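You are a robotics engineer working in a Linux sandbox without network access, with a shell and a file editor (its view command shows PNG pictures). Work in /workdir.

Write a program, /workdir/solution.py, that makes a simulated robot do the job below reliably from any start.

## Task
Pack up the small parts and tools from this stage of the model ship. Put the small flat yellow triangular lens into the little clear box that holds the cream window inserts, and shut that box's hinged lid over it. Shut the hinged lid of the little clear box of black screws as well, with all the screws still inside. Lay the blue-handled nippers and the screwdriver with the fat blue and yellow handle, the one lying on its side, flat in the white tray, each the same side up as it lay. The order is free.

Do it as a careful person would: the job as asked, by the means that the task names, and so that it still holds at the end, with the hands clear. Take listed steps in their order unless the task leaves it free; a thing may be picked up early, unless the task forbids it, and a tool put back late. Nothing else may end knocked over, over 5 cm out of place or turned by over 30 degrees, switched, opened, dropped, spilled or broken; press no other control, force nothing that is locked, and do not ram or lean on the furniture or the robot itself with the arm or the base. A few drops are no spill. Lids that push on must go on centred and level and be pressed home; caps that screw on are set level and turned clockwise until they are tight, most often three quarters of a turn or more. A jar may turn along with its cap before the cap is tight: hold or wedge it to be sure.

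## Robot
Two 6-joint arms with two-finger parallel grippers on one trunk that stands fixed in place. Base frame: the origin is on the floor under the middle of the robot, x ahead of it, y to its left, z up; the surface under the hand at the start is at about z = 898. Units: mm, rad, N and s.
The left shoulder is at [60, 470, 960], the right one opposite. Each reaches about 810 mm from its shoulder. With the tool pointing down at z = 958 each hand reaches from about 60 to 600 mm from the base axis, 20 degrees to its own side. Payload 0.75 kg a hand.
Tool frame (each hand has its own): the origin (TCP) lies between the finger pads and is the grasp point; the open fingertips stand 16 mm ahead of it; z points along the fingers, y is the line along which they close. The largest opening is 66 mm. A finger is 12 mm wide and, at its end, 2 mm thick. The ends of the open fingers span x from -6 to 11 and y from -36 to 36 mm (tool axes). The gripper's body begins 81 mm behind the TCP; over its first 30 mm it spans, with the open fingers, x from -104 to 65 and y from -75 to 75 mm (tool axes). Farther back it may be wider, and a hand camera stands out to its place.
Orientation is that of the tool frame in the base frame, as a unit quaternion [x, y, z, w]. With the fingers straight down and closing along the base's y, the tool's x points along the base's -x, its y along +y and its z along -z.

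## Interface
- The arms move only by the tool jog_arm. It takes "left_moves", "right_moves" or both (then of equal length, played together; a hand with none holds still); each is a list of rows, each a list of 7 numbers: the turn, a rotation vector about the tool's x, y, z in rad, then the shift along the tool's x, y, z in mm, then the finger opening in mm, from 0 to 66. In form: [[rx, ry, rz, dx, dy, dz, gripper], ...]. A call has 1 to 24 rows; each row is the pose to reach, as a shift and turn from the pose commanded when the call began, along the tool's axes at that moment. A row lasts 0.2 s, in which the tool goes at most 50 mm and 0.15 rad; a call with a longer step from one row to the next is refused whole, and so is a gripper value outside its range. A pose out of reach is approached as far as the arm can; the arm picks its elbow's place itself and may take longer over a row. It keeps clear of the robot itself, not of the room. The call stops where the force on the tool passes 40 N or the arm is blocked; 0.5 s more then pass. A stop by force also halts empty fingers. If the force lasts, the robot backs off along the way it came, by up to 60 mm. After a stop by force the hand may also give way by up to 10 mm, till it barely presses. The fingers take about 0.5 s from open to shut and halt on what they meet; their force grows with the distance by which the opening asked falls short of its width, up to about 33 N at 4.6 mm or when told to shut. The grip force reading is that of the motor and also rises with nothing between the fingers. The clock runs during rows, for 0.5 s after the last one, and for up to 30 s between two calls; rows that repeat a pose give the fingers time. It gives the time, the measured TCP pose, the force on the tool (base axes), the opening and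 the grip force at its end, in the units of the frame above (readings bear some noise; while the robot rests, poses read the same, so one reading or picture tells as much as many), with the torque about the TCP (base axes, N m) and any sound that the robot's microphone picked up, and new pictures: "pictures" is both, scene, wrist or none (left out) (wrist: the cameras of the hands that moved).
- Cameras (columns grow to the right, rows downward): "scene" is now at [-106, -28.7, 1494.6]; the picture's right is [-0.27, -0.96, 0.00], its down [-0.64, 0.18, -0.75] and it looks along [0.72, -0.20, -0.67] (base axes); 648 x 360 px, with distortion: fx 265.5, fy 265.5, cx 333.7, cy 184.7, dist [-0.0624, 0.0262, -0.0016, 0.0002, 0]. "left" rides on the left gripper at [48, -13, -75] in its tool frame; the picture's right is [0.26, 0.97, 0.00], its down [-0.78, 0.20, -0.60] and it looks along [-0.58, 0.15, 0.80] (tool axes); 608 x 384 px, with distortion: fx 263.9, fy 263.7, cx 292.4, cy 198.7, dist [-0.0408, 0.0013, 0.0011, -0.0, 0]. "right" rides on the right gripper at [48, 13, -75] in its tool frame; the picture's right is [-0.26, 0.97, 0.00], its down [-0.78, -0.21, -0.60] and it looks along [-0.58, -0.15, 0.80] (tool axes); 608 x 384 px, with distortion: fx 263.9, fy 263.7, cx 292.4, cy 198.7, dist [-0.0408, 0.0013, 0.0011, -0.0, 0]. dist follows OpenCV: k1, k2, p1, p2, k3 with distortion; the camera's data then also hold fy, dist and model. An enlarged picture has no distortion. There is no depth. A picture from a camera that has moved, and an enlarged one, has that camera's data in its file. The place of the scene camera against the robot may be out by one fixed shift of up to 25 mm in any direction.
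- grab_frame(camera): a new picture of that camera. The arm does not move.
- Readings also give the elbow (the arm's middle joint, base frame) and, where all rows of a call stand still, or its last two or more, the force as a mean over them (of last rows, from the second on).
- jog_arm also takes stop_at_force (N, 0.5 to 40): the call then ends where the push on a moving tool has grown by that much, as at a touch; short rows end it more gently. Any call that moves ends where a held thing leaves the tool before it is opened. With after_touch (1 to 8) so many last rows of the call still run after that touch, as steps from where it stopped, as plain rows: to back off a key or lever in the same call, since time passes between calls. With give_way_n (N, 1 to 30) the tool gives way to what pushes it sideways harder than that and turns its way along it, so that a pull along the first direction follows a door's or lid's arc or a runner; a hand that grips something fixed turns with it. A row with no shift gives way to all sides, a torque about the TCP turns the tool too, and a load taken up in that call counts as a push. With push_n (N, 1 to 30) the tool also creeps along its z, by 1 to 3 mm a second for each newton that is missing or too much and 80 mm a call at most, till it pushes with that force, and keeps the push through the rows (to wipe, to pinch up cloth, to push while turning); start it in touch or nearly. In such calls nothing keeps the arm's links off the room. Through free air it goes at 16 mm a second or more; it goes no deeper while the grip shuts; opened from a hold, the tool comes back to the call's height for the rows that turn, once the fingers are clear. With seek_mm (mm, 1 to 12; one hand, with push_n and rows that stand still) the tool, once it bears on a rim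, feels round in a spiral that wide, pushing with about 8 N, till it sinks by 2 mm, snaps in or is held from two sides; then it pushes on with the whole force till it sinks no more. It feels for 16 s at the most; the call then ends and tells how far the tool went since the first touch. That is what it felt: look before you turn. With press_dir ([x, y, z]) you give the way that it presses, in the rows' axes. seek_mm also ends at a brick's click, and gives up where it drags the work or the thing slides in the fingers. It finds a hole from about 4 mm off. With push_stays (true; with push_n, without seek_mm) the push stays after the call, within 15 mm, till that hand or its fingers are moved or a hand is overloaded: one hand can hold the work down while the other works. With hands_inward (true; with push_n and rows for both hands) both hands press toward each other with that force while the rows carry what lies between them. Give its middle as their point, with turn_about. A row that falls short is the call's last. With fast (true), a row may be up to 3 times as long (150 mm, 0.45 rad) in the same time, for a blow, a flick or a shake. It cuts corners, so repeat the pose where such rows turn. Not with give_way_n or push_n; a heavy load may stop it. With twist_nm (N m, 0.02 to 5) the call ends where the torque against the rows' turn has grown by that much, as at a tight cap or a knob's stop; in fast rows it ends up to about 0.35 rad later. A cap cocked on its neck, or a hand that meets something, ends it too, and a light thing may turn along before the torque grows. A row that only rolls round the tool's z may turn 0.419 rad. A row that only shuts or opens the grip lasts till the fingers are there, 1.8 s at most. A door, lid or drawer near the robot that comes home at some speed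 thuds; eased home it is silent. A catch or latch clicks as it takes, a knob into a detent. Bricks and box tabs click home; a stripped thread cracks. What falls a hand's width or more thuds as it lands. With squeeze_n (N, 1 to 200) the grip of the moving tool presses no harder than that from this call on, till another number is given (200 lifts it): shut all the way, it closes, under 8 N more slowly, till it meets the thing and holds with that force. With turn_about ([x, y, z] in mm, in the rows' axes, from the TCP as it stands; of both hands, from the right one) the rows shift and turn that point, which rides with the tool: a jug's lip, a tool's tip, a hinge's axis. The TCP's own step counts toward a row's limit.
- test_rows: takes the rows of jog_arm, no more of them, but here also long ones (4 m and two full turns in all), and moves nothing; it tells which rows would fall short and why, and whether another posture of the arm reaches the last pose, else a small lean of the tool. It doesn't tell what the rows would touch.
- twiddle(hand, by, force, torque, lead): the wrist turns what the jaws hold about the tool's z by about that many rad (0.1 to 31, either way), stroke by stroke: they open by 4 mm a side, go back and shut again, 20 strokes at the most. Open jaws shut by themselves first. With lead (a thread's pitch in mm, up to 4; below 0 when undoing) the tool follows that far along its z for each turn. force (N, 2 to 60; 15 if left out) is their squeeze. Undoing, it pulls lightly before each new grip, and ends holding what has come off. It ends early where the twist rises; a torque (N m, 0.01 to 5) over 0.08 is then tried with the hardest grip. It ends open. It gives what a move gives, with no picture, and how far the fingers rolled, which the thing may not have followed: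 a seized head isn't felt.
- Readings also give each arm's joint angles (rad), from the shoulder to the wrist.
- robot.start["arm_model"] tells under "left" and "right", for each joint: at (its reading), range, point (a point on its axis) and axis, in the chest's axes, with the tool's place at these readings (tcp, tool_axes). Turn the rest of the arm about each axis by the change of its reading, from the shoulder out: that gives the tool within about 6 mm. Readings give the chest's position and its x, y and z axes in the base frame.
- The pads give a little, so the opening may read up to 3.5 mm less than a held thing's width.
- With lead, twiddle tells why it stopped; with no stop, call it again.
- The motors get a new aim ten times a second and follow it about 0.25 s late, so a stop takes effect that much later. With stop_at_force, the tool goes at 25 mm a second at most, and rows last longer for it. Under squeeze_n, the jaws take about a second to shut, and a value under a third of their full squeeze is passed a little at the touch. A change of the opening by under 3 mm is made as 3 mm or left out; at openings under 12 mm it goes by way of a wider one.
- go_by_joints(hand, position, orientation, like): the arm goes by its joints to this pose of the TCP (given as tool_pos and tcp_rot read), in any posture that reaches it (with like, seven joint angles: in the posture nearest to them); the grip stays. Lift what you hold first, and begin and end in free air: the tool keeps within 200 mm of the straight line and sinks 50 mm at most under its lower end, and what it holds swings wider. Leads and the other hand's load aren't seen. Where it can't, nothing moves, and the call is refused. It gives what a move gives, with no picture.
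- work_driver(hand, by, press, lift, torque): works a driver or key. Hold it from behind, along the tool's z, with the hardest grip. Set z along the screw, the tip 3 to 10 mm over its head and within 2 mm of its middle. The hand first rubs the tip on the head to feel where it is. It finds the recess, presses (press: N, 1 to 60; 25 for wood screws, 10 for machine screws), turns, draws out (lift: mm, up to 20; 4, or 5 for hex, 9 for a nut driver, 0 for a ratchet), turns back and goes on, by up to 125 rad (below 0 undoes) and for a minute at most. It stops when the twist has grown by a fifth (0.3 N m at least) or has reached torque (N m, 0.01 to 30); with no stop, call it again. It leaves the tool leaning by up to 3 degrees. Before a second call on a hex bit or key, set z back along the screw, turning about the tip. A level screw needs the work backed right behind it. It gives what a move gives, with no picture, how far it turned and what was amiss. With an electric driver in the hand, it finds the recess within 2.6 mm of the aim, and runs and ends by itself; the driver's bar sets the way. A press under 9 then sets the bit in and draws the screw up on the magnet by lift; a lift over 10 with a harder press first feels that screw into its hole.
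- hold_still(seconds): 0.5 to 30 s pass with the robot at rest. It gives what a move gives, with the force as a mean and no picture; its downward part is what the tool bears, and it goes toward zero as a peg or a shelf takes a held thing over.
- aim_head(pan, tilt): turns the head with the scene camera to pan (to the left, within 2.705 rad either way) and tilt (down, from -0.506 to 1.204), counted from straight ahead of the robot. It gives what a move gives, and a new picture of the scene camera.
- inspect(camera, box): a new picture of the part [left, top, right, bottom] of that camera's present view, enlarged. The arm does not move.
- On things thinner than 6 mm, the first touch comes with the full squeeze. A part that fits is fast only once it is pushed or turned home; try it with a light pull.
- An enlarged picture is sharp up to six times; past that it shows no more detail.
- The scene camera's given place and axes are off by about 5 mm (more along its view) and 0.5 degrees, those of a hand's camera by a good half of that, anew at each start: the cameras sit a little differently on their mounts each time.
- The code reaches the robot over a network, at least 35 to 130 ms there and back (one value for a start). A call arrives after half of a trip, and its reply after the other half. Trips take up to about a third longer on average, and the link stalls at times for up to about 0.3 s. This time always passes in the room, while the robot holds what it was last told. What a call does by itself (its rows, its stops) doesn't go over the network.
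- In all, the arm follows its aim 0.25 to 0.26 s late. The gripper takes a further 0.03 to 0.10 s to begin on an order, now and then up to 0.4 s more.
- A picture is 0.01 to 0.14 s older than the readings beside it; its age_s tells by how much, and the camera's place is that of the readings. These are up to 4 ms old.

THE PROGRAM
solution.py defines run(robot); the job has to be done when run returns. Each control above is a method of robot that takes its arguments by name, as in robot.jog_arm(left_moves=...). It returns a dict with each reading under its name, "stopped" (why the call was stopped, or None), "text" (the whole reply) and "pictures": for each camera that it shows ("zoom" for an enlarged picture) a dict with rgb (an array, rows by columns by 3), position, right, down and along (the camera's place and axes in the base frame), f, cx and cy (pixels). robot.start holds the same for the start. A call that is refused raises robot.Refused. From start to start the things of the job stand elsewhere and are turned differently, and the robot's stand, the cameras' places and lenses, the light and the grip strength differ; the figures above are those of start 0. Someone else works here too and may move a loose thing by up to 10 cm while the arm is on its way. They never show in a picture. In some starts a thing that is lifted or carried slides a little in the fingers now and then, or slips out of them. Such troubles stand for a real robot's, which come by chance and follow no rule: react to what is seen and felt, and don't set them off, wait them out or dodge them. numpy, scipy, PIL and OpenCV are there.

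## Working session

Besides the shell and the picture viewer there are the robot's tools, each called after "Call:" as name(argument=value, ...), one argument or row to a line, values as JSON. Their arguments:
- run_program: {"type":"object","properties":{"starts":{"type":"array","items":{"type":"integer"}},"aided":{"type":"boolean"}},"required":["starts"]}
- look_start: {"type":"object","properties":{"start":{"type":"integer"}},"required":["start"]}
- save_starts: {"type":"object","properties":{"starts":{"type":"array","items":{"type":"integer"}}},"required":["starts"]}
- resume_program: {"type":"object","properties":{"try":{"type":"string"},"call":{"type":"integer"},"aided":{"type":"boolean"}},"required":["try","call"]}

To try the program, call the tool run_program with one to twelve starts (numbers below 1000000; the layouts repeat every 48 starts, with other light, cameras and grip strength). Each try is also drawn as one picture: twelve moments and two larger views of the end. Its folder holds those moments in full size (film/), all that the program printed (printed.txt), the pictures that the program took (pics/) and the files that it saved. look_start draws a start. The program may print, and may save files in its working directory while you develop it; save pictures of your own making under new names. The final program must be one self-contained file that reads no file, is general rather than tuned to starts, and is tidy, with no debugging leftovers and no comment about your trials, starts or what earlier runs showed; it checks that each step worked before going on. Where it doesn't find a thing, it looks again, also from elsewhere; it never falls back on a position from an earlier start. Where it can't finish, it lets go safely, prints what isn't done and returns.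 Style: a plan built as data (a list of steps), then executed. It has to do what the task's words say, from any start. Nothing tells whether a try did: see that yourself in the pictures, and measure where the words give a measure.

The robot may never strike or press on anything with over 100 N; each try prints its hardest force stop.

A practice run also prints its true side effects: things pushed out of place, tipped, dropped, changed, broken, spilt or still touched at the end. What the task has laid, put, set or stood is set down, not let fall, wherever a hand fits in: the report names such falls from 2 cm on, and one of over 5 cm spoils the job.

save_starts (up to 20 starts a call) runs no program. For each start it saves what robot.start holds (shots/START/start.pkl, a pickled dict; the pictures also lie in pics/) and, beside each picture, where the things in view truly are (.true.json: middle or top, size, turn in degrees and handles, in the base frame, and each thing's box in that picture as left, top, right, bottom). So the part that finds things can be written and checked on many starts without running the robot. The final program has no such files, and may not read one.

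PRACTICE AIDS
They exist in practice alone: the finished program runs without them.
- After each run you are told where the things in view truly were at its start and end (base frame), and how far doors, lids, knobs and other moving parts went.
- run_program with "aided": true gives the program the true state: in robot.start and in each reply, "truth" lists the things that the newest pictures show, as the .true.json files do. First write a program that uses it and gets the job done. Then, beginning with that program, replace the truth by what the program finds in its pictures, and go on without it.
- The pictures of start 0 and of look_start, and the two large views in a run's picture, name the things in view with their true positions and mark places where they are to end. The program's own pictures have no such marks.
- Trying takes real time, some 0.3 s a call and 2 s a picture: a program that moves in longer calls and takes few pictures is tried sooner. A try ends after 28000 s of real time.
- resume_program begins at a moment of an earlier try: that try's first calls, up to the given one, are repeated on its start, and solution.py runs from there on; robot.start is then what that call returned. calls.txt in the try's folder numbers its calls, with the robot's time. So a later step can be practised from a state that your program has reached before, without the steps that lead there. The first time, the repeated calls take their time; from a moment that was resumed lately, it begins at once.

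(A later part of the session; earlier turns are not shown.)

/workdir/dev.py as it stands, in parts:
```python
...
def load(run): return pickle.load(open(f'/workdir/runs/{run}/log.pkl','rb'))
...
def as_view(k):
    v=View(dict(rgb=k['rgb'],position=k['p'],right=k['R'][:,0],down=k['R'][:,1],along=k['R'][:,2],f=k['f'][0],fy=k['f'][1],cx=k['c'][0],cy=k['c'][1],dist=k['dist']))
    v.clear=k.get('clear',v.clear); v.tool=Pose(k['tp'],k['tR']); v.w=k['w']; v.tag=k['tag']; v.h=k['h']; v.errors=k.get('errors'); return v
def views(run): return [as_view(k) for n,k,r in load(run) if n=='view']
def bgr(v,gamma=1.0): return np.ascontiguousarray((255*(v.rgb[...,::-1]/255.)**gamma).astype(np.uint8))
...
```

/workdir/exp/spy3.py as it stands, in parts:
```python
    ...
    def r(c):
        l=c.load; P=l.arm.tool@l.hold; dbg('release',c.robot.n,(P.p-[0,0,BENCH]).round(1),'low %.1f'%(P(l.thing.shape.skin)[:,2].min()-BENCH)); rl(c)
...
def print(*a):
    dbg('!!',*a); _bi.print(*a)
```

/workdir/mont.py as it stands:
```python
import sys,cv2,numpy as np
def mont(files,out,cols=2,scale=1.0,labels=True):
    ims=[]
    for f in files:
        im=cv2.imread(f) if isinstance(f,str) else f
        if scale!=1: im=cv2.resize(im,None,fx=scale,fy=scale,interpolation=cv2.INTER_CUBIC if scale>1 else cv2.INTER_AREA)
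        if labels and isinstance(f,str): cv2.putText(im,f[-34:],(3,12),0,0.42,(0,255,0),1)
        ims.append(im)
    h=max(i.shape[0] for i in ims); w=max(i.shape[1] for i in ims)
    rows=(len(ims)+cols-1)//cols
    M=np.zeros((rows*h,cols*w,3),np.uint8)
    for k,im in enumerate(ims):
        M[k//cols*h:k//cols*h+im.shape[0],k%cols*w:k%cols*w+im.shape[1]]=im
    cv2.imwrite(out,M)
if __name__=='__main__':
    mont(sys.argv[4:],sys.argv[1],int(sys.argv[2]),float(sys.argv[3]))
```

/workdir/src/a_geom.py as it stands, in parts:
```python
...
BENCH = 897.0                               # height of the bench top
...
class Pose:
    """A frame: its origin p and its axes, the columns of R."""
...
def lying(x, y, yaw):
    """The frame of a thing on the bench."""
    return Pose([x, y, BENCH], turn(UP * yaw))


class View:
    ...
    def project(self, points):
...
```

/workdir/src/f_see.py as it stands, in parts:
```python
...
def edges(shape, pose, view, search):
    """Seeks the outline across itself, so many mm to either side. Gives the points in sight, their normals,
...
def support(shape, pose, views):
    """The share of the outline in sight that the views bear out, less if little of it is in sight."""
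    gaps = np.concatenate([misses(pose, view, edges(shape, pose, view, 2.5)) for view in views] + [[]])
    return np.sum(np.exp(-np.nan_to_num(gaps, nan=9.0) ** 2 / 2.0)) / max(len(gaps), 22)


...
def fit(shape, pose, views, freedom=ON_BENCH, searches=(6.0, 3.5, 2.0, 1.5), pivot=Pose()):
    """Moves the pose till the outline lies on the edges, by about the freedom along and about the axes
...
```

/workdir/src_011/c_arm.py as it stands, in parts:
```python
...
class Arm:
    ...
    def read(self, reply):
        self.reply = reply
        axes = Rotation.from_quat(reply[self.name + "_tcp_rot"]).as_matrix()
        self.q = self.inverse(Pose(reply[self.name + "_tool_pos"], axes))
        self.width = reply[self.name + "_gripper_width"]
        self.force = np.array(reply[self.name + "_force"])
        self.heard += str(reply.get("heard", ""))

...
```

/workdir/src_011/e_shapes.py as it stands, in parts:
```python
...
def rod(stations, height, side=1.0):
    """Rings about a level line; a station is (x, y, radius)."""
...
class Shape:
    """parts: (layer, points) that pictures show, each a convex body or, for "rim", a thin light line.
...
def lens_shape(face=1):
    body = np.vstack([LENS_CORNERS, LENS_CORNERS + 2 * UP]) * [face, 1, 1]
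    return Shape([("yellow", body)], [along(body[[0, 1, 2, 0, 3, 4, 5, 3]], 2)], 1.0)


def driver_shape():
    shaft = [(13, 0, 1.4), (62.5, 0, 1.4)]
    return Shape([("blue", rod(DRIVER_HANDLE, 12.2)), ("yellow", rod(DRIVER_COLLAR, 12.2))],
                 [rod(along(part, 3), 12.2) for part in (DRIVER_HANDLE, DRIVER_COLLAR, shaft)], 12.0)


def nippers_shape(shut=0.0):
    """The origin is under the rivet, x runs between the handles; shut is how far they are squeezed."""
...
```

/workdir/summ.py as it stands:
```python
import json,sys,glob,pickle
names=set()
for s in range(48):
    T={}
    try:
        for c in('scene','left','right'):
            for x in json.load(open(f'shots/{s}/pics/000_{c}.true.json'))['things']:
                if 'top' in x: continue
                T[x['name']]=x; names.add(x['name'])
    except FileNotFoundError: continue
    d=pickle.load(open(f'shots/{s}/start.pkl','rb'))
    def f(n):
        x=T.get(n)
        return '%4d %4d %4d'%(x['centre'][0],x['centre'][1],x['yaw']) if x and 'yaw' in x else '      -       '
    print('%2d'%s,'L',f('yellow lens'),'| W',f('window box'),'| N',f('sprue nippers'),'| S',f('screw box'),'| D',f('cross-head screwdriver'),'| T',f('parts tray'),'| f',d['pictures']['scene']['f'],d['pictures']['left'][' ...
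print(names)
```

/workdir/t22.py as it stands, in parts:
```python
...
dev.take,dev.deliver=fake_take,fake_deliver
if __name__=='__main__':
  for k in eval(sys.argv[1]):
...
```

```bash
cd /workdir
cp -r src src_012; for s in 0 1 3 8 20 33; do echo "#### $s"; grep -v '^ find .* None\|^== survey.*\[\]' runs/012_start$s/out.txt | cut -c1-130 | grep -v 'glance' ; done
```

```text
#### 0
strip [-196.72   83.81]
 find nippers 25 0.59 [537.1 -83.    0. ] -88 d [-0.7  0.6] 0.6 
push 84 box of screws right lean 15
 plan yellow lens 31 4.2s
take 110 yellow lens left lean 0 roll 0 flip 0 [-2.  3.  1.]
 touch [-0.3 -0.3 -0.2]
 held 129 0.98 w 16.1 d [0.2 0.  0.4] [ 0.3  7.6 -0.6] droop 8
 held 133 0.99 w 16.1 d [-0.3  0.1  0.5] [ 0.1 -0.2 -0.3] droop 7
 held 136 0.89 w 16.1 d [-0.1  0.1  0.1] [ 0.1  0.3 -0.2] droop 8
release 138 [479.8  89.5  12.2] low 8.0
 find low lens 25 0.94 [480.7  88.5   7. ] 106 d [ 1.3 -1.6] -128.5 
push 145 box of window inserts left lean 25
 find low lens 25 0.85 [483.2  91.1   7. ] 104 d [2.5 2.6] -2.2 
 plan nippers 18 0.2s
take 172 nippers right lean 15 roll 0 flip 3 [ 38. -20.   4.]
 touch [ 0.7  1.2 -0.8]
 held 191 0.95 w 6.2 d [-0.4  0.1  4.6] [ 2.7 -0.8 -0.4] droop 3
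 held 195 1.00 w 6.2 d [ 0.1 -0.4  1.4] [ 0.8 -1.2 -0.5] droop 4
 held 198 1.00 w 6.2 d [-0.  -0.2  1. ] [ 0.8 -0.7 -0.2] droop 5
release 201 [ 515.  -257.5    2.5] low 2.3
 find tray 25 0.95 [ 476.1 -257.2    0. ] 1 d [4.6 0.5] 1.2 
 find nippers 25 0.75 [ 511.8 -255.6    3. ] -180 d [-3.5  2.5] 0.2 
 plan screwdriver 2 0.0s
take 208 screwdriver right lean 0 roll 0 flip 3 [-28.   0.  12.]
 held 223 0.95 w 22.6 d [-0.4  0.2  0.6] [-0.1 -0.2 -0.3] droop 0
 held 226 0.94 w 22.6 d [-0.1 -0.   0.2] [-0.1 -0.3  0. ] droop 1
 held 229 0.94 w 22.6 d [-0.1 -0.  -0. ] [-0.2  0.2 -0. ] droop 1
release 232 [ 467.2 -255.3    4.4] low 4.4
 find nippers 25 0.68 [ 510.8 -254.     3. ] -179 d [-0.2  1.4] 1.1 
 find ewdriver 25 0.76 [ 469.4 -255.9    3. ] 0 d [ 2.5 -0.8] 0.2 
#### 1
strip [-197.53   83.94]
push 74 box of screws right lean 10
 find f screws 25 0.88 [ 386.1 -109.6    0. ] -89 d [1.7 1.8] -0.1 lid 0
 plan yellow lens 38 4.4s
take 101 yellow lens left lean 5 roll 0 flip 0 [-2.  3.  1.]
 touch [ 0.8 -0.4  0.6]
 held 116 0.94 w 15.9 d [-0.9 -0.1  1. ] [ 0.2  4.8 -0.7] droop 5
 held 120 0.99 w 16.2 d [-0.1 -0.   0.3] [ 0.3  4.3 -0.7] droop 9
 held 123 1.03 w 16.2 d [-0.   0.1 -0.3] [ 0.1 -1.7 -0.2] droop 7
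release 125 [356.5 -32.   10.8] low 7.7
push 132 box of window inserts right lean 15
 find low lens 25 0.85 [353.7 -31.9   7. ] -78 d [-3.7 -0.8] 129.5 
 plan nippers 21 0.1s
take 155 nippers right lean 20 roll 0 flip 3 [ 38. -20.   4.]
 touch [1.  0.8 1.1]
 held 174 0.95 w 6.0 d [-0.4  0.1  0.6] [ 0.4 -0.6  0.2] droop 1
 held 178 0.92 w 6.0 d [-0.  -0.3 -0.4] [-0.  -1.2 -0.1] droop 2
 held 181 0.89 w 6.0 d [-4.7 -0.3  7.6] [ 1.4 -0.4 -0.7] droop 3
release 183 [ 467.4 -260.2    2.2] low 2.0
 find tray 25 0.92 [ 426.  -261.7    0. ] 0 d [ 1.9 -0.7] -0.4 
 find nippers 25 0.75 [ 462.8 -257.7    3. ] 180 d [-4.5  2.7] -0.7 
 plan screwdriver 0 0.0s
take 190 screwdriver right lean 0 roll 0 flip 3 [-28.   0.  12.]
 held 203 0.93 w 22.8 d [-0.   0.   0.3] [ 0.2 -0.1  0. ] droop 0
 held 206 0.90 w 22.8 d [-0.4 -0.1  0.8] [ 0.1 -1.4  0.1] droop 1
 held 209 0.92 w 22.8 d [ 0.  -0.   0.1] [-0.  -0.1 -0.1] droop 2
release 211 [ 416.6 -256.3    3. ] low 2.8
 find ewdriver 25 0.79 [ 419.8 -257.7    3. ] 1 d [ 3.3 -1.1] 0.6 
#### 3
strip [-204.75   70.8 ]
 find nippers 25 0.65 [546.6 -37.4   0. ] -88 d [-0.4  0.8] 0.3 
push 83 box of screws right lean 25
 find f screws 25 0.87 [440.7 -63.4   0. ] -90 d [-3.  -1.1] 0.6 lid 0
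 plan yellow lens 121 5.1s
 plan yellow lens 108 10.2s
take 110 yellow lens right lean 30 roll 0 flip 0 [-4. -0.  1.]
!! put the lens in the box of inserts: the yellow lens isn't where it was
 find low lens 25 0.00 [486.4  -9.3   0. ] 131 d [0. 0.] 0.0 
 plan yellow lens 39 3.5s
take 134 yellow lens left lean 10 roll 0 flip 3 [ 3. -2.  1.]
 touch [-0.3  0.2 -0.4]
 held 150 0.90 w 19.2 d [-1.3  0.1  1.9] [-0.4 -0.9  0.9] droop 1
 held 153 0.91 w 19.2 d [-0.6  0.1  1.1] [-0.2 -1.3  0.5] droop 2
 held 156 0.90 w 19.2 d [-0.1  0.   0.2] [-0.1 -0.2  0.3] droop 2
release 162 [376.9  22.2   7.9] low 7.9
push 168 box of window inserts right lean 20
 plan nippers 29 0.2s
take 199 nippers right lean 25 roll 0 flip 3 [ 38. -20.   4.]
 touch [ 0.1 -1.1  0.6]
 held 215 0.94 w 6.2 d [-0.3  0.   2.9] [ 2.4 -2.2 -1. ] droop 3
 held 219 0.97 w 6.2 d [-0.2 -0.3  0. ] [ 0.2  0.  -0.1] droop 4
 held 222 0.97 w 6.2 d [-0.6 -0.2  2. ] [ 0.5 -0.9 -0.6] droop 5
release 224 [ 528.8 -210.3    2.3] low 2.1
 find tray 25 0.95 [ 487.9 -212.5    0. ] 0 d [ 2.5 -1. ] -0.1 
 find nippers 25 0.76 [ 525.8 -210.2    3. ] 179 d [-3.   1.1] -1.3 
 plan screwdriver 0 0.0s
take 231 screwdriver right lean 0 roll 0 flip 3 [-28.   0.  12.]
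 held 244 0.94 w 22.8 d [-0.4 -0.   0.2] [-0.1  0.9  0.3] droop 1
 held 247 0.93 w 22.8 d [-0.  -0.1  0.2] [-0.2 -0.3 -0.1] droop 1
 held 250 0.94 w 22.8 d [-0. -0. -0.] [-0.2  0.1  0.1] droop 1
release 256 [ 481.1 -207.4    3.7] low 3.6
 find nippers 25 0.70 [ 526.8 -212.     3. ] 178 d [ 1.7 -3.2] -1.8 
 find ewdriver 25 0.87 [ 484.6 -208.5    3. ] 0 d [ 3.5 -0.9] 0.5 
#### 8
strip [-202.65   77.04]
push 74 box of screws right lean 25
 find f screws 25 0.88 [438.8 -55.2   0. ] -90 d [2.8 2.8] 0.2 lid 0
 plan yellow lens 20 2.1s
take 106 yellow lens left lean 0 roll 0 flip 0 [-2.  3.  1.]
!! put the lens in the box of inserts: the yellow lens isn't where it was
 find low lens 25 0.00 [404.7  71.8   0. ] 10 d [0. 0.] 0.0 
 plan yellow lens 15 2.4s
take 130 yellow lens left lean 0 roll 0 flip 0 [-2.  3.  1.]
 touch [ 0.3 -0.8  0.2]
 held 145 0.99 w 16.2 d [ 1.4  0.3 -0.5] [-0.   4.5  0.3] droop 5
 held 148 0.98 w 16.2 d [-0.6  0.1  0.9] [ 0.   1.1 -0.2] droop 6
 held 151 0.98 w 16.2 d [-0.3  0.1  0.6] [-0.   0.7 -0.2] droop 6
release 153 [508.9 203.1   7.3] low 7.2
 find low lens 25 0.76 [509.4 204.9   7. ] -48 d [0.4 2.3] -108.5 
push 161 box of window inserts left lean 5
 find low lens 25 0.67 [508.  200.3   7. ] 69 d [-1.4 -4.6] 117.5 
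 plan nippers 74 0.2s
take 198 nippers right lean 40 roll 0 flip 0 [ 38. -20.   4.]
 touch [-0.8 -0.4  0.5]
 held 216 0.82 w 6.2 d [-2.9  0.2  3.8] [-0.4 -3.5 -2.3] droop 4
 held 220 0.69 w 6.2 d [0.8 0.2 4.1] [ 1.6  3.4 -1.5] droop 3
 held 223 0.70 w 6.2 d [-2.2  0.3  2.2] [-0.8 -4.1 -1.7] droop 6
release 225 [ 433.  -207.3    2.4] low 2.1
 find low lens 25 0.68 [507.9 200.2   7. ] 69 d [-1.1 -0.2] -1.6 
 find nippers 25 0.80 [ 427.4 -200.3    3. ] -4 d [-5.6  7.1] -4.1 
 plan screwdriver 9 0.1s
take 243 screwdriver right lean 5 roll 0 flip 3 [-28.   0.  12.]
 held 257 0.94 w 22.7 d [-0.1  0.1  0.3] [ 0.3 -0.5 -0.2] droop 1
 held 261 0.93 w 22.7 d [ 3.5 -0.1  1.9] [-0.1  0.6 -0.4] droop 0
 held 264 0.93 w 22.7 d [-0.1 -0.1  0.6] [-0.1 -0.5  0.1] droop 0
release 269 [ 471.4 -202.5    5.1] low 5.1
 find low lens 25 0.69 [508.2 200.3   7. ] 70 d [-0.9 -0.1] -1.3 
 find nippers 25 0.81 [ 427.3 -200.2    3. ] -4 d [ 1.5 -0.1] -0.2 
#### 20
strip [-197.91   82.43]
push 73 box of screws left lean 30
 plan yellow lens 47 11.6s
take 99 yellow lens left lean -10 roll 0 flip 3 [-4. -0.  1.]
 touch [ 0.9  0.9 -0.1]
 held 120 0.81 w 15.5 d [ 0.8  0.1 -0.8] [-0.2  8.7  0.6] droop 9
 held 124 0.76 w 15.5 d [-0.4  0.   0.3] [ 0.  -0.2  0.2] droop 8
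 held 127 0.72 w 15.5 d [-0.2  0.   0.6] [-0.   0.4  0.3] droop 9
release 129 [379.1 145.7   9.4] low 9.4
push 136 box of window inserts left lean 0
 find  inserts 25 0.81 [381.7 142.5   0. ] -78 d [ 0.9 -1.5] 0.2 lid 0
 find low lens 25 0.84 [378.3 144.2   7. ] 65 d [-1. -2.] 0.2 
 plan nippers 97 0.2s
take 161 nippers right lean 40 roll 0 flip 3 [ 38. -20.   4.]
 touch [ 1.3 -0.5  0.6]
 held 180 0.69 w 6.1 d [-0.8 -0.1  1.2] [-0.2 -2.6 -0.6] droop 3
 held 185 0.95 w 6.1 d [ 0.5 -0.1  2.6] [ 0.8  1.1 -0.3] droop 2
 held 189 0.79 w 6.1 d [-0.8 -0.   1.5] [-0.3 -0.8 -0.5] droop 3
release 194 [ 532.6 -110.3    1.7] low 1.5
 find tray 25 0.94 [ 485.6 -110.7    0. ] 0 d [-3.1 -0.9] 0.7 
 find nippers 25 0.80 [ 526.3 -107.6    3. ] 178 d [-5.9  3.4] -1.4 
 plan screwdriver 29 0.1s
take 201 screwdriver right lean -15 roll 0 flip 3 [-28.   0.  12.]
 held 218 0.87 w 22.7 d [-0.3  0.  -0.7] [-0.2  1.7  0.8] droop 2
 held 221 0.91 w 22.7 d [ 0.1  0.1 -0. ] [ 0.1  0.5 -0.2] droop 2
 held 224 0.89 w 22.7 d [0.  0.1 0.3] [ 0.1 -0.1 -0. ] droop 2
release 228 [ 481.4 -104.9    4.4] low 4.1
 find ewdriver 25 0.88 [ 483.4 -105.1    3. ] -1 d [2.1 0.1] 0.3 
#### 33
strip [-204.5    71.22]
push 74 box of screws right lean 25
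 plan yellow lens 29 2.1s
take 102 yellow lens left lean 5 roll 0 flip 0 [ 3. -2.  1.]
 touch [ 0.2 -0.2  0.2]
 held 125 0.94 w 19.5 d [0.1 0.1 0.7] [-0.1  4.5  0.1] droop 5
 held 128 0.89 w 19.5 d [-0.2  0.   0.4] [-0.2  1.7  0.2] droop 6
 held 131 0.88 w 19.5 d [-0.2  0.1  0.4] [-0.   0.4 -0. ] droop 7
release 135 [379.5 113.5  10.1] low 9.2
push 142 box of window inserts left lean 0
 find low lens 25 0.81 [381.1 110.9   7. ] -27 d [ 1.4 -3.8] 130.2 
 plan nippers 126 0.2s
 plan nippers 32 0.2s
take 171 nippers left lean 10 roll 0 flip 3 [38. 20.  4.]
 touch [-0.4  1.  -0.3]
 held 192 0.94 w 6.1 d [-0.1 -0.   0.3] [-0.3 -1.6 -0. ] droop 2
 held 195 0.94 w 6.1 d [ 0.   0.  -0.2] [ 0.1 -0.5 -0. ] droop 2
 held 198 0.94 w 6.1 d [-0.2  0.  -0.1] [ 0.1  0.1 -0.2] droop 2
release 200 [309.3 -34.3   0.4] low 0.2
 plan nippers 12 0.2s
take 207 nippers right lean -10 roll 0 flip 3 [ 38. -20.   4.]
 touch [0.2 0.4 0.7]
 held 227 0.91 w 6.1 d [0.4 0.1 2.1] [ 1.7 -5.   0.1] droop 5
 held 230 0.89 w 6.1 d [ 0.2 -0.2  2.6] [1.4 0.3 0.3] droop 6
 held 233 0.89 w 6.1 d [ 0.2 -0.1  0.6] [ 0.9 -2.1 -0.1] droop 8
release 236 [ 431.4 -210.8    3.2] low 3.0
 find nippers 25 0.81 [ 433.2 -210.8    3. ] -1 d [1.8 0.3] -1.6 
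 plan screwdriver 8 0.1s
take 244 screwdriver right lean 5 roll 0 flip 3 [-28.   0.  12.]
 held 260 0.96 w 22.7 d [-0.4  0.1 -0.4] [-0.1 -0.5 -0.1] droop 0
 held 264 0.93 w 22.7 d [ 0.  -0.2  0.4] [0.  0.3 0.1] droop 0
 held 267 0.93 w 22.7 d [-0.  -0.   0.5] [-0.1 -0.7 -0.2] droop 1
release 273 [ 476.8 -211.2    2.8] low 2.9
 find nippers 25 0.81 [ 433.1 -210.7    3. ] -1 d [ 2.2 -0.6] 0.1 
```

```bash
cd /workdir && cat > t23.py <<'E'
# last hand view and last scene view of the tray, per run
from dev import *
ims=[]
for run in sorted(glob.glob(f'runs/{sys.argv[1]}_start*'),key=lambda r:int(r.split('start')[1])):
    V=views(run[5:]); Z=[v for v in V if v.tag[0]=='z']; last=int(Z[-1].tag[1:])
    Z=[v for v in Z if int(v.tag[1:])>max(int(v.tag[1:]) for v in V if v.tag[0]=='h')]
    for v in Z[:2]:
        im=cv2.resize(bgr(v),(480,int(480*v.size[1]/v.size[0])),interpolation=cv2.INTER_AREA); cv2.putText(im,run[5:],(3,15),0,0.5,(0,255,255)); ims.append(im)
mont(ims,'v/a.png',4,1)
E
python3 t23.py 012
```

```text
(no output)
```

View /workdir/v/a.png

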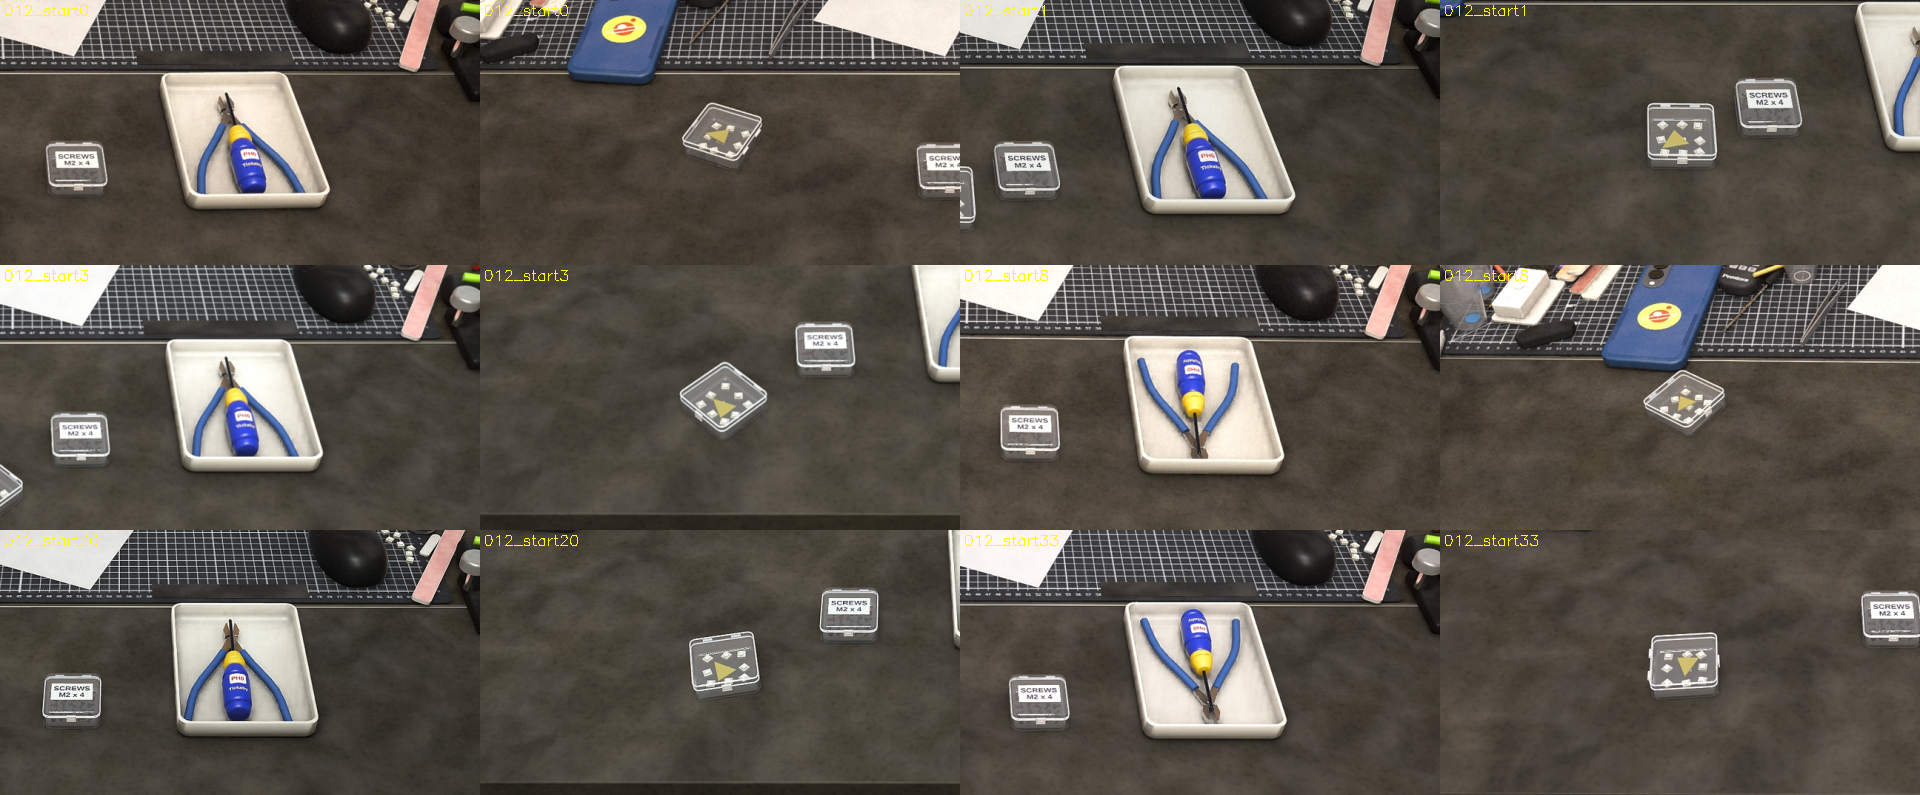

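```bash
cd /workdir && python3 - <<'E'
import json
for s in (1,14):
  for x in json.load(open(f'shots/{s}/pics/000_scene.true.json'))['things']:
    if any(k in x['name'] for k in('nipp','driver','tray','lens','box')): print(x)
E
ls runs/012_start1; cat runs/012_start1/printed.txt | head
```

```text
{'name': 'yellow lens', 'centre': [381.0, 66.0, 898.0], 'size': [22.0, 17.0, 2.0], 'yaw': 81.0, 'tilt': 0, 'foot_top_z': [897.0, 899.0], 'box': [264, 211, 273, 216]}
{'name': 'window box', 'centre': [364.0, -34.0, 905.0], 'size': [54.0, 55.0, 15.0], 'yaw': -90.0, 'tilt': 0, 'foot_top_z': [897.0, 912.0], 'box': [298, 199, 323, 223]}
{'name': 'window box lid', 'centre': [402.0, -34.0, 939.0], 'handles': [[409.0, -34.0, 965.0]], 'moves': 'turns', 'axis': [0.0, 1.0, 0.0], 'pivot': [392.0, -34.0, 912.0], 'now': 105.0, 'shut_open': [0.0, 150.0], 'box': [295, 180, 320, 202]}
{'name': 'screw box lid', 'centre': [427.0, -110.0, 938.0], 'handles': [[432.0, -110.0, 962.0]], 'moves': 'turns', 'axis': [0.0, 1.0, 0.0], 'pivot': [416.0, -110.0, 913.0], 'now': 105.0, 'shut_open': [0.0, 178.0], 'box': [326, 169, 347, 190]}
{'name': 'sprue nippers', 'centre': [478.0, -36.0, 901.0], 'size': [132.0, 56.0, 10.0], 'yaw': -111.0, 'tilt': 0, 'foot_top_z': [896.0, 906.0], 'box': [279, 174, 331, 185]}
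{'name': 'parts tray', 'top': [430.0, -260.0, 900.0], 'size': [144.0, 104.0], 'yaw': 0.0}
{'name': 'cross-head screwdriver', 'centre': [321.0, -170.0, 910.0], 'size': [24.0, 24.0, 125.0], 'yaw': -17.0, 'tilt': 90, 'foot_top_z': [897.0, 922.0], 'box': [365, 196, 376, 240]}
{'name': 'yellow lens', 'centre': [258.0, 75.0, 898.0], 'size': [22.0, 17.0, 2.0], 'yaw': 76.0, 'tilt': 0, 'foot_top_z': [897.0, 899.0], 'box': [208, 186, 217, 193]}
{'name': 'window box', 'centre': [446.0, 39.0, 905.0], 'size': [54.0, 55.0, 15.0], 'yaw': -98.0, 'tilt': 0, 'foot_top_z': [897.0, 912.0], 'box': [199, 114, 222, 137]}
{'name': 'window box lid', 'centre': [484.0, 34.0, 939.0], 'handles': [[491.0, 33.0, 965.0]], 'moves': 'turns', 'axis': [0.13, 0.99, 0.0], 'pivot': [474.0, 35.0, 912.0], 'now': 105.0, 'shut_open': [0.0, 150.0], 'box': [200, 94, 218, 117]}
{'name': 'screw box lid', 'centre': [427.0, -110.0, 938.0], 'handles': [[432.0, -110.0, 962.0]], 'moves': 'turns', 'axis': [0.0, 1.0, 0.0], 'pivot': [416.0, -110.0, 913.0], 'now': 105.0, 'shut_open': [0.0, 178.0], 'box': [253, 92, 277, 115]}
{'name': 'sprue nippers', 'centre': [478.0, -37.0, 902.0], 'size': [132.0, 56.0, 10.0], 'yaw': 2.0, 'tilt': 2, 'foot_top_z': [895.0, 909.0], 'box': [220, 95, 253, 123]}
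{'name': 'parts tray', 'top': [430.0, -260.0, 900.0], 'size': [144.0, 104.0], 'yaw': 0.0}
{'name': 'cross-head screwdriver', 'centre': [321.0, -170.0, 910.0], 'size': [24.0, 24.0, 125.0], 'yaw': -17.0, 'tilt': 90, 'foot_top_z': [897.0, 922.0], 'box': [298, 114, 310, 155]}
{'name': 'screw box', 'centre': [390.0, -110.0, 905.0], 'size': [50.0, 51.0, 16.0], 'yaw': -90.0, 'tilt': 0, 'foot_top_z': [897.0, 913.0], 'box': [260, 111, 284, 133]}
{'name': 'parts tray', 'centre': [430.0, -260.0, 907.0], 'size': [160.0, 120.0, 20.0], 'yaw': 0.0, 'tilt': 0, 'foot_top_z': [897.0, 917.0], 'box': [290, 70, 351, 123]}
calls.txt
film
film.png
log.pkl
out.txt
pics
printed.txt
solution.py
```

```bash
cd /workdir && cat > t24.py <<'E'
from dev import *
def over(sh,P,v):
    im=bgr(v,0.8); pts,n,pl,s=edges(sh,P,v,2.5)
    for u,q in zip(v.project(P(pts)),pl): cv2.circle(im,tuple(np.round(u*16).astype(int)),16,(0,0,255) if np.isnan(q[0]) else (0,255,0),-1,cv2.LINE_AA,4)
    cv2.putText(im,v.tag,(3,15),0,0.5,(0,255,255)); return im
SH={'nippers':nippers_shape(),'screwdriver':driver_shape(),'yellow lens':lens_shape()}
if __name__=='__main__':
  ims=[]
  for run in sys.argv[1].split(','):
    L=load(run); V={k['tag']:as_view(k) for n,k,r in L if n=='view'}
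    for n,k,r in L:
        if n=='held' and k['name'].endswith(sys.argv[2]): ims.append(over(SH[k['name']],Pose(k['p'],k['R']),V[k['tag']]))
  mont(ims,'v/a.png',3,1)
E
python3 t24.py 012_start0,012_start1,012_start8 nippers
```

```text
(no output)
```

View /workdir/v/a.png

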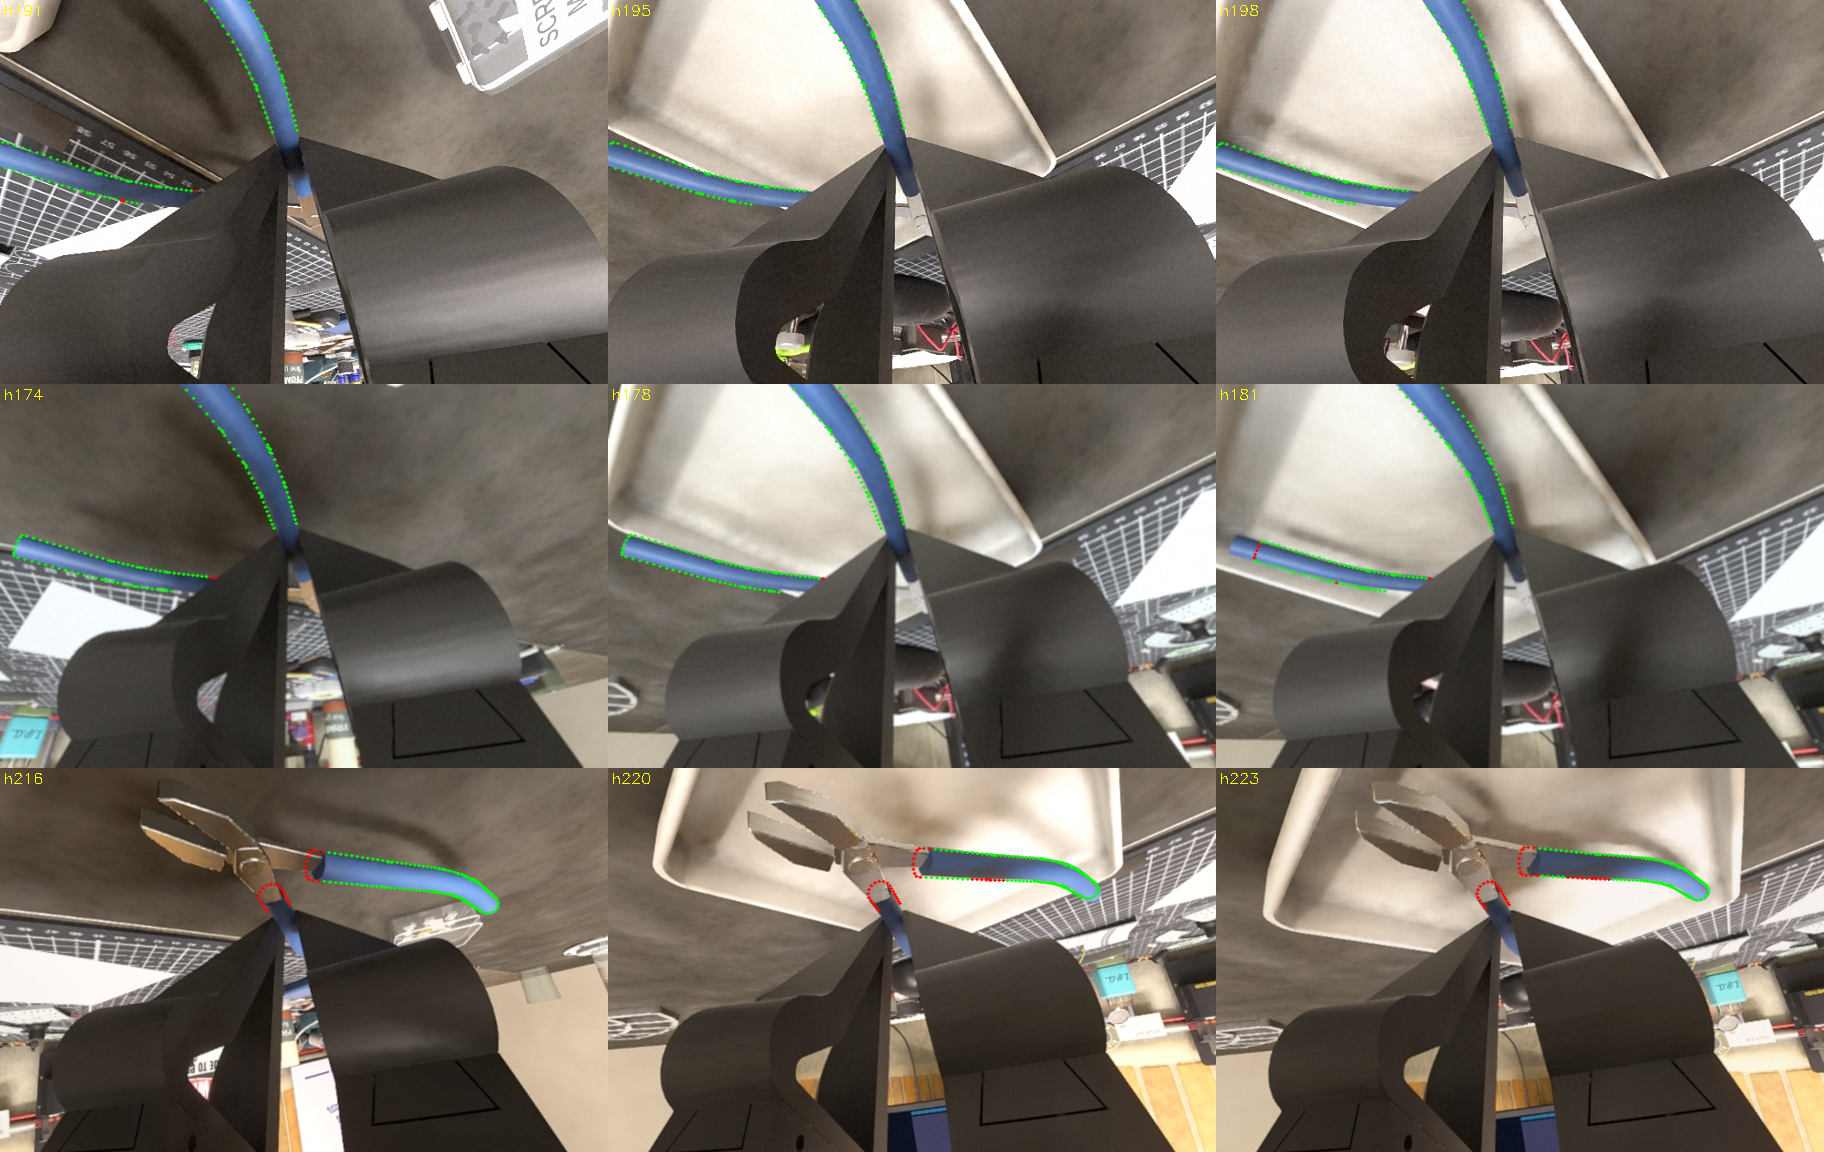

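```bash
cd /workdir && cat > t25.py <<'E'
from dev import *
import dev,re
# views of the nippers lying on the bench: the two glances before each pick
sets=[]
for run in ['012_start%d'%s for s in(0,1,3,8,20,33)]:
    txt=open(f'runs/{run}/out.txt').read().splitlines(); V=[v for v in views(run) if v.tag[0]=='h']
    for i,l in enumerate(txt):
        m=re.match(r'take (\d+) nippers',l)
        if m:
            vs=[v for v in V if int(v.tag[1:])>int(m[1])][:2]
            g=re.match(r' glance nippers 20 \S+ \[(.*?)\] (\S+)',txt[i+2]); x,y,z=map(float,g[1].split())
            sets.append((run,vs,lying(x,y,np.radians(float(g[2])))))
def shape(p):
    xs=[p[0],40,60,70,80,92,p[1]]; ys=p[2:9]; r=np.interp(xs,[xs[0],60,xs[-1]],p[9:12])
    H=np.c_[xs,ys,r]; rods=[rod(H,p[12],s) for s in(1,-1)]
    return Shape([("blue",q[16*k:16*k+32]) for q in rods for k in range(len(H)-1)],rods,4.5)
p=np.array([19,107,10.2,21,32,36.3,39.3,41.6,44,3.7,3.7,3.7,4.3]); poses=[s[2] for s in sets]
FR=np.array([10,10,0,0.02,0.02,0.2])
def res(p):
    sh=shape(p); out=[]
    for (run,vs,_),P in zip(sets,poses):
        for v in vs:
            pts,n,pl,sc=E[id(v)]; ok=~np.isnan(pl[:,0])
            # signed distance of the found edge pixels from the silhouette
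            hulls=[cv2.convexHull(v.project(P(q)).astype(np.float32)) for _,q in sh.parts]
            d=np.array([max(cv2.pointPolygonTest(h,tuple(u),True) for h in hulls) for u in pl[ok][::2]])/sc[ok][::2]
            out.append(d)
    return out
for it in range(4):
    sh=shape(p)
    poses=[fit(sh,P,vs,np.array([10,10,0.3,0.01,0.01,0.2]),(3,2,1.5)) for (run,vs,_),P in zip(sets,poses)]
    E={id(v):edges(sh,P,v,2.5) for (run,vs,_),P in zip(sets,poses) for v in vs}
    p0=p.copy()
    f=least_squares(lambda p:np.r_[np.concatenate(res(p)),(p-p0)*0.5],p,loss='cauchy',f_scale=0.5,diff_step=5e-3,max_nfev=6); p=f.x
    print(p,[round(support(shape(p),P,vs),2) for (run,vs,_),P in zip(sets,poses)],np.array([P.p[2]-BENCH for P in poses]),flush=True)
from t24 import over
mont([over(shape(p),P,vs[1]) for (run,vs,_),P in zip(sets,poses)][:6],'v/a.png',3,1)
E
timeout 550 python3 t25.py
```

```text
[ 18.06 107.8    9.22  21.    32.23  36.44  39.21  41.51  44.19   3.52   3.54   3.56   4.28] [np.float64(0.93), np.float64(0.96), np.float64(0.92), np.float64(0.95), np.float64(0.95), np.float64(0.96), np.float64(0.96)] [-0.07  0.1  -0.   -0.05  0.03  0.    0.01]
[ 17.78 108.08   8.9   21.01  32.33  36.51  39.21  41.46  44.18   3.5    3.51   3.49   4.28] [np.float64(0.97), np.float64(0.97), np.float64(0.94), np.float64(0.94), np.float64(0.96), np.float64(0.98), np.float64(0.97)] [-0.09  0.18  0.01  0.01  0.11 -0.02  0.02]
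[ 17.72 108.24   8.81  21.    32.36  36.55  39.23  41.42  44.15   3.51   3.5    3.48   4.27] [np.float64(0.98), np.float64(0.97), np.float64(0.95), np.float64(0.94), np.float64(0.96), np.float64(0.98), np.float64(0.97)] [-0.1   0.25 -0.03  0.06  0.22 -0.    0.04]
[ 17.71 108.31   8.77  21.    32.38  36.56  39.25  41.39  44.18   3.5    3.49   3.48   4.28] [np.float64(0.97), np.float64(0.97), np.float64(0.94), np.float64(0.94), np.float64(0.96), np.float64(0.98), np.float64(0.97)] [-0.13  0.29 -0.06  0.11  0.33 -0.    0.07]
```

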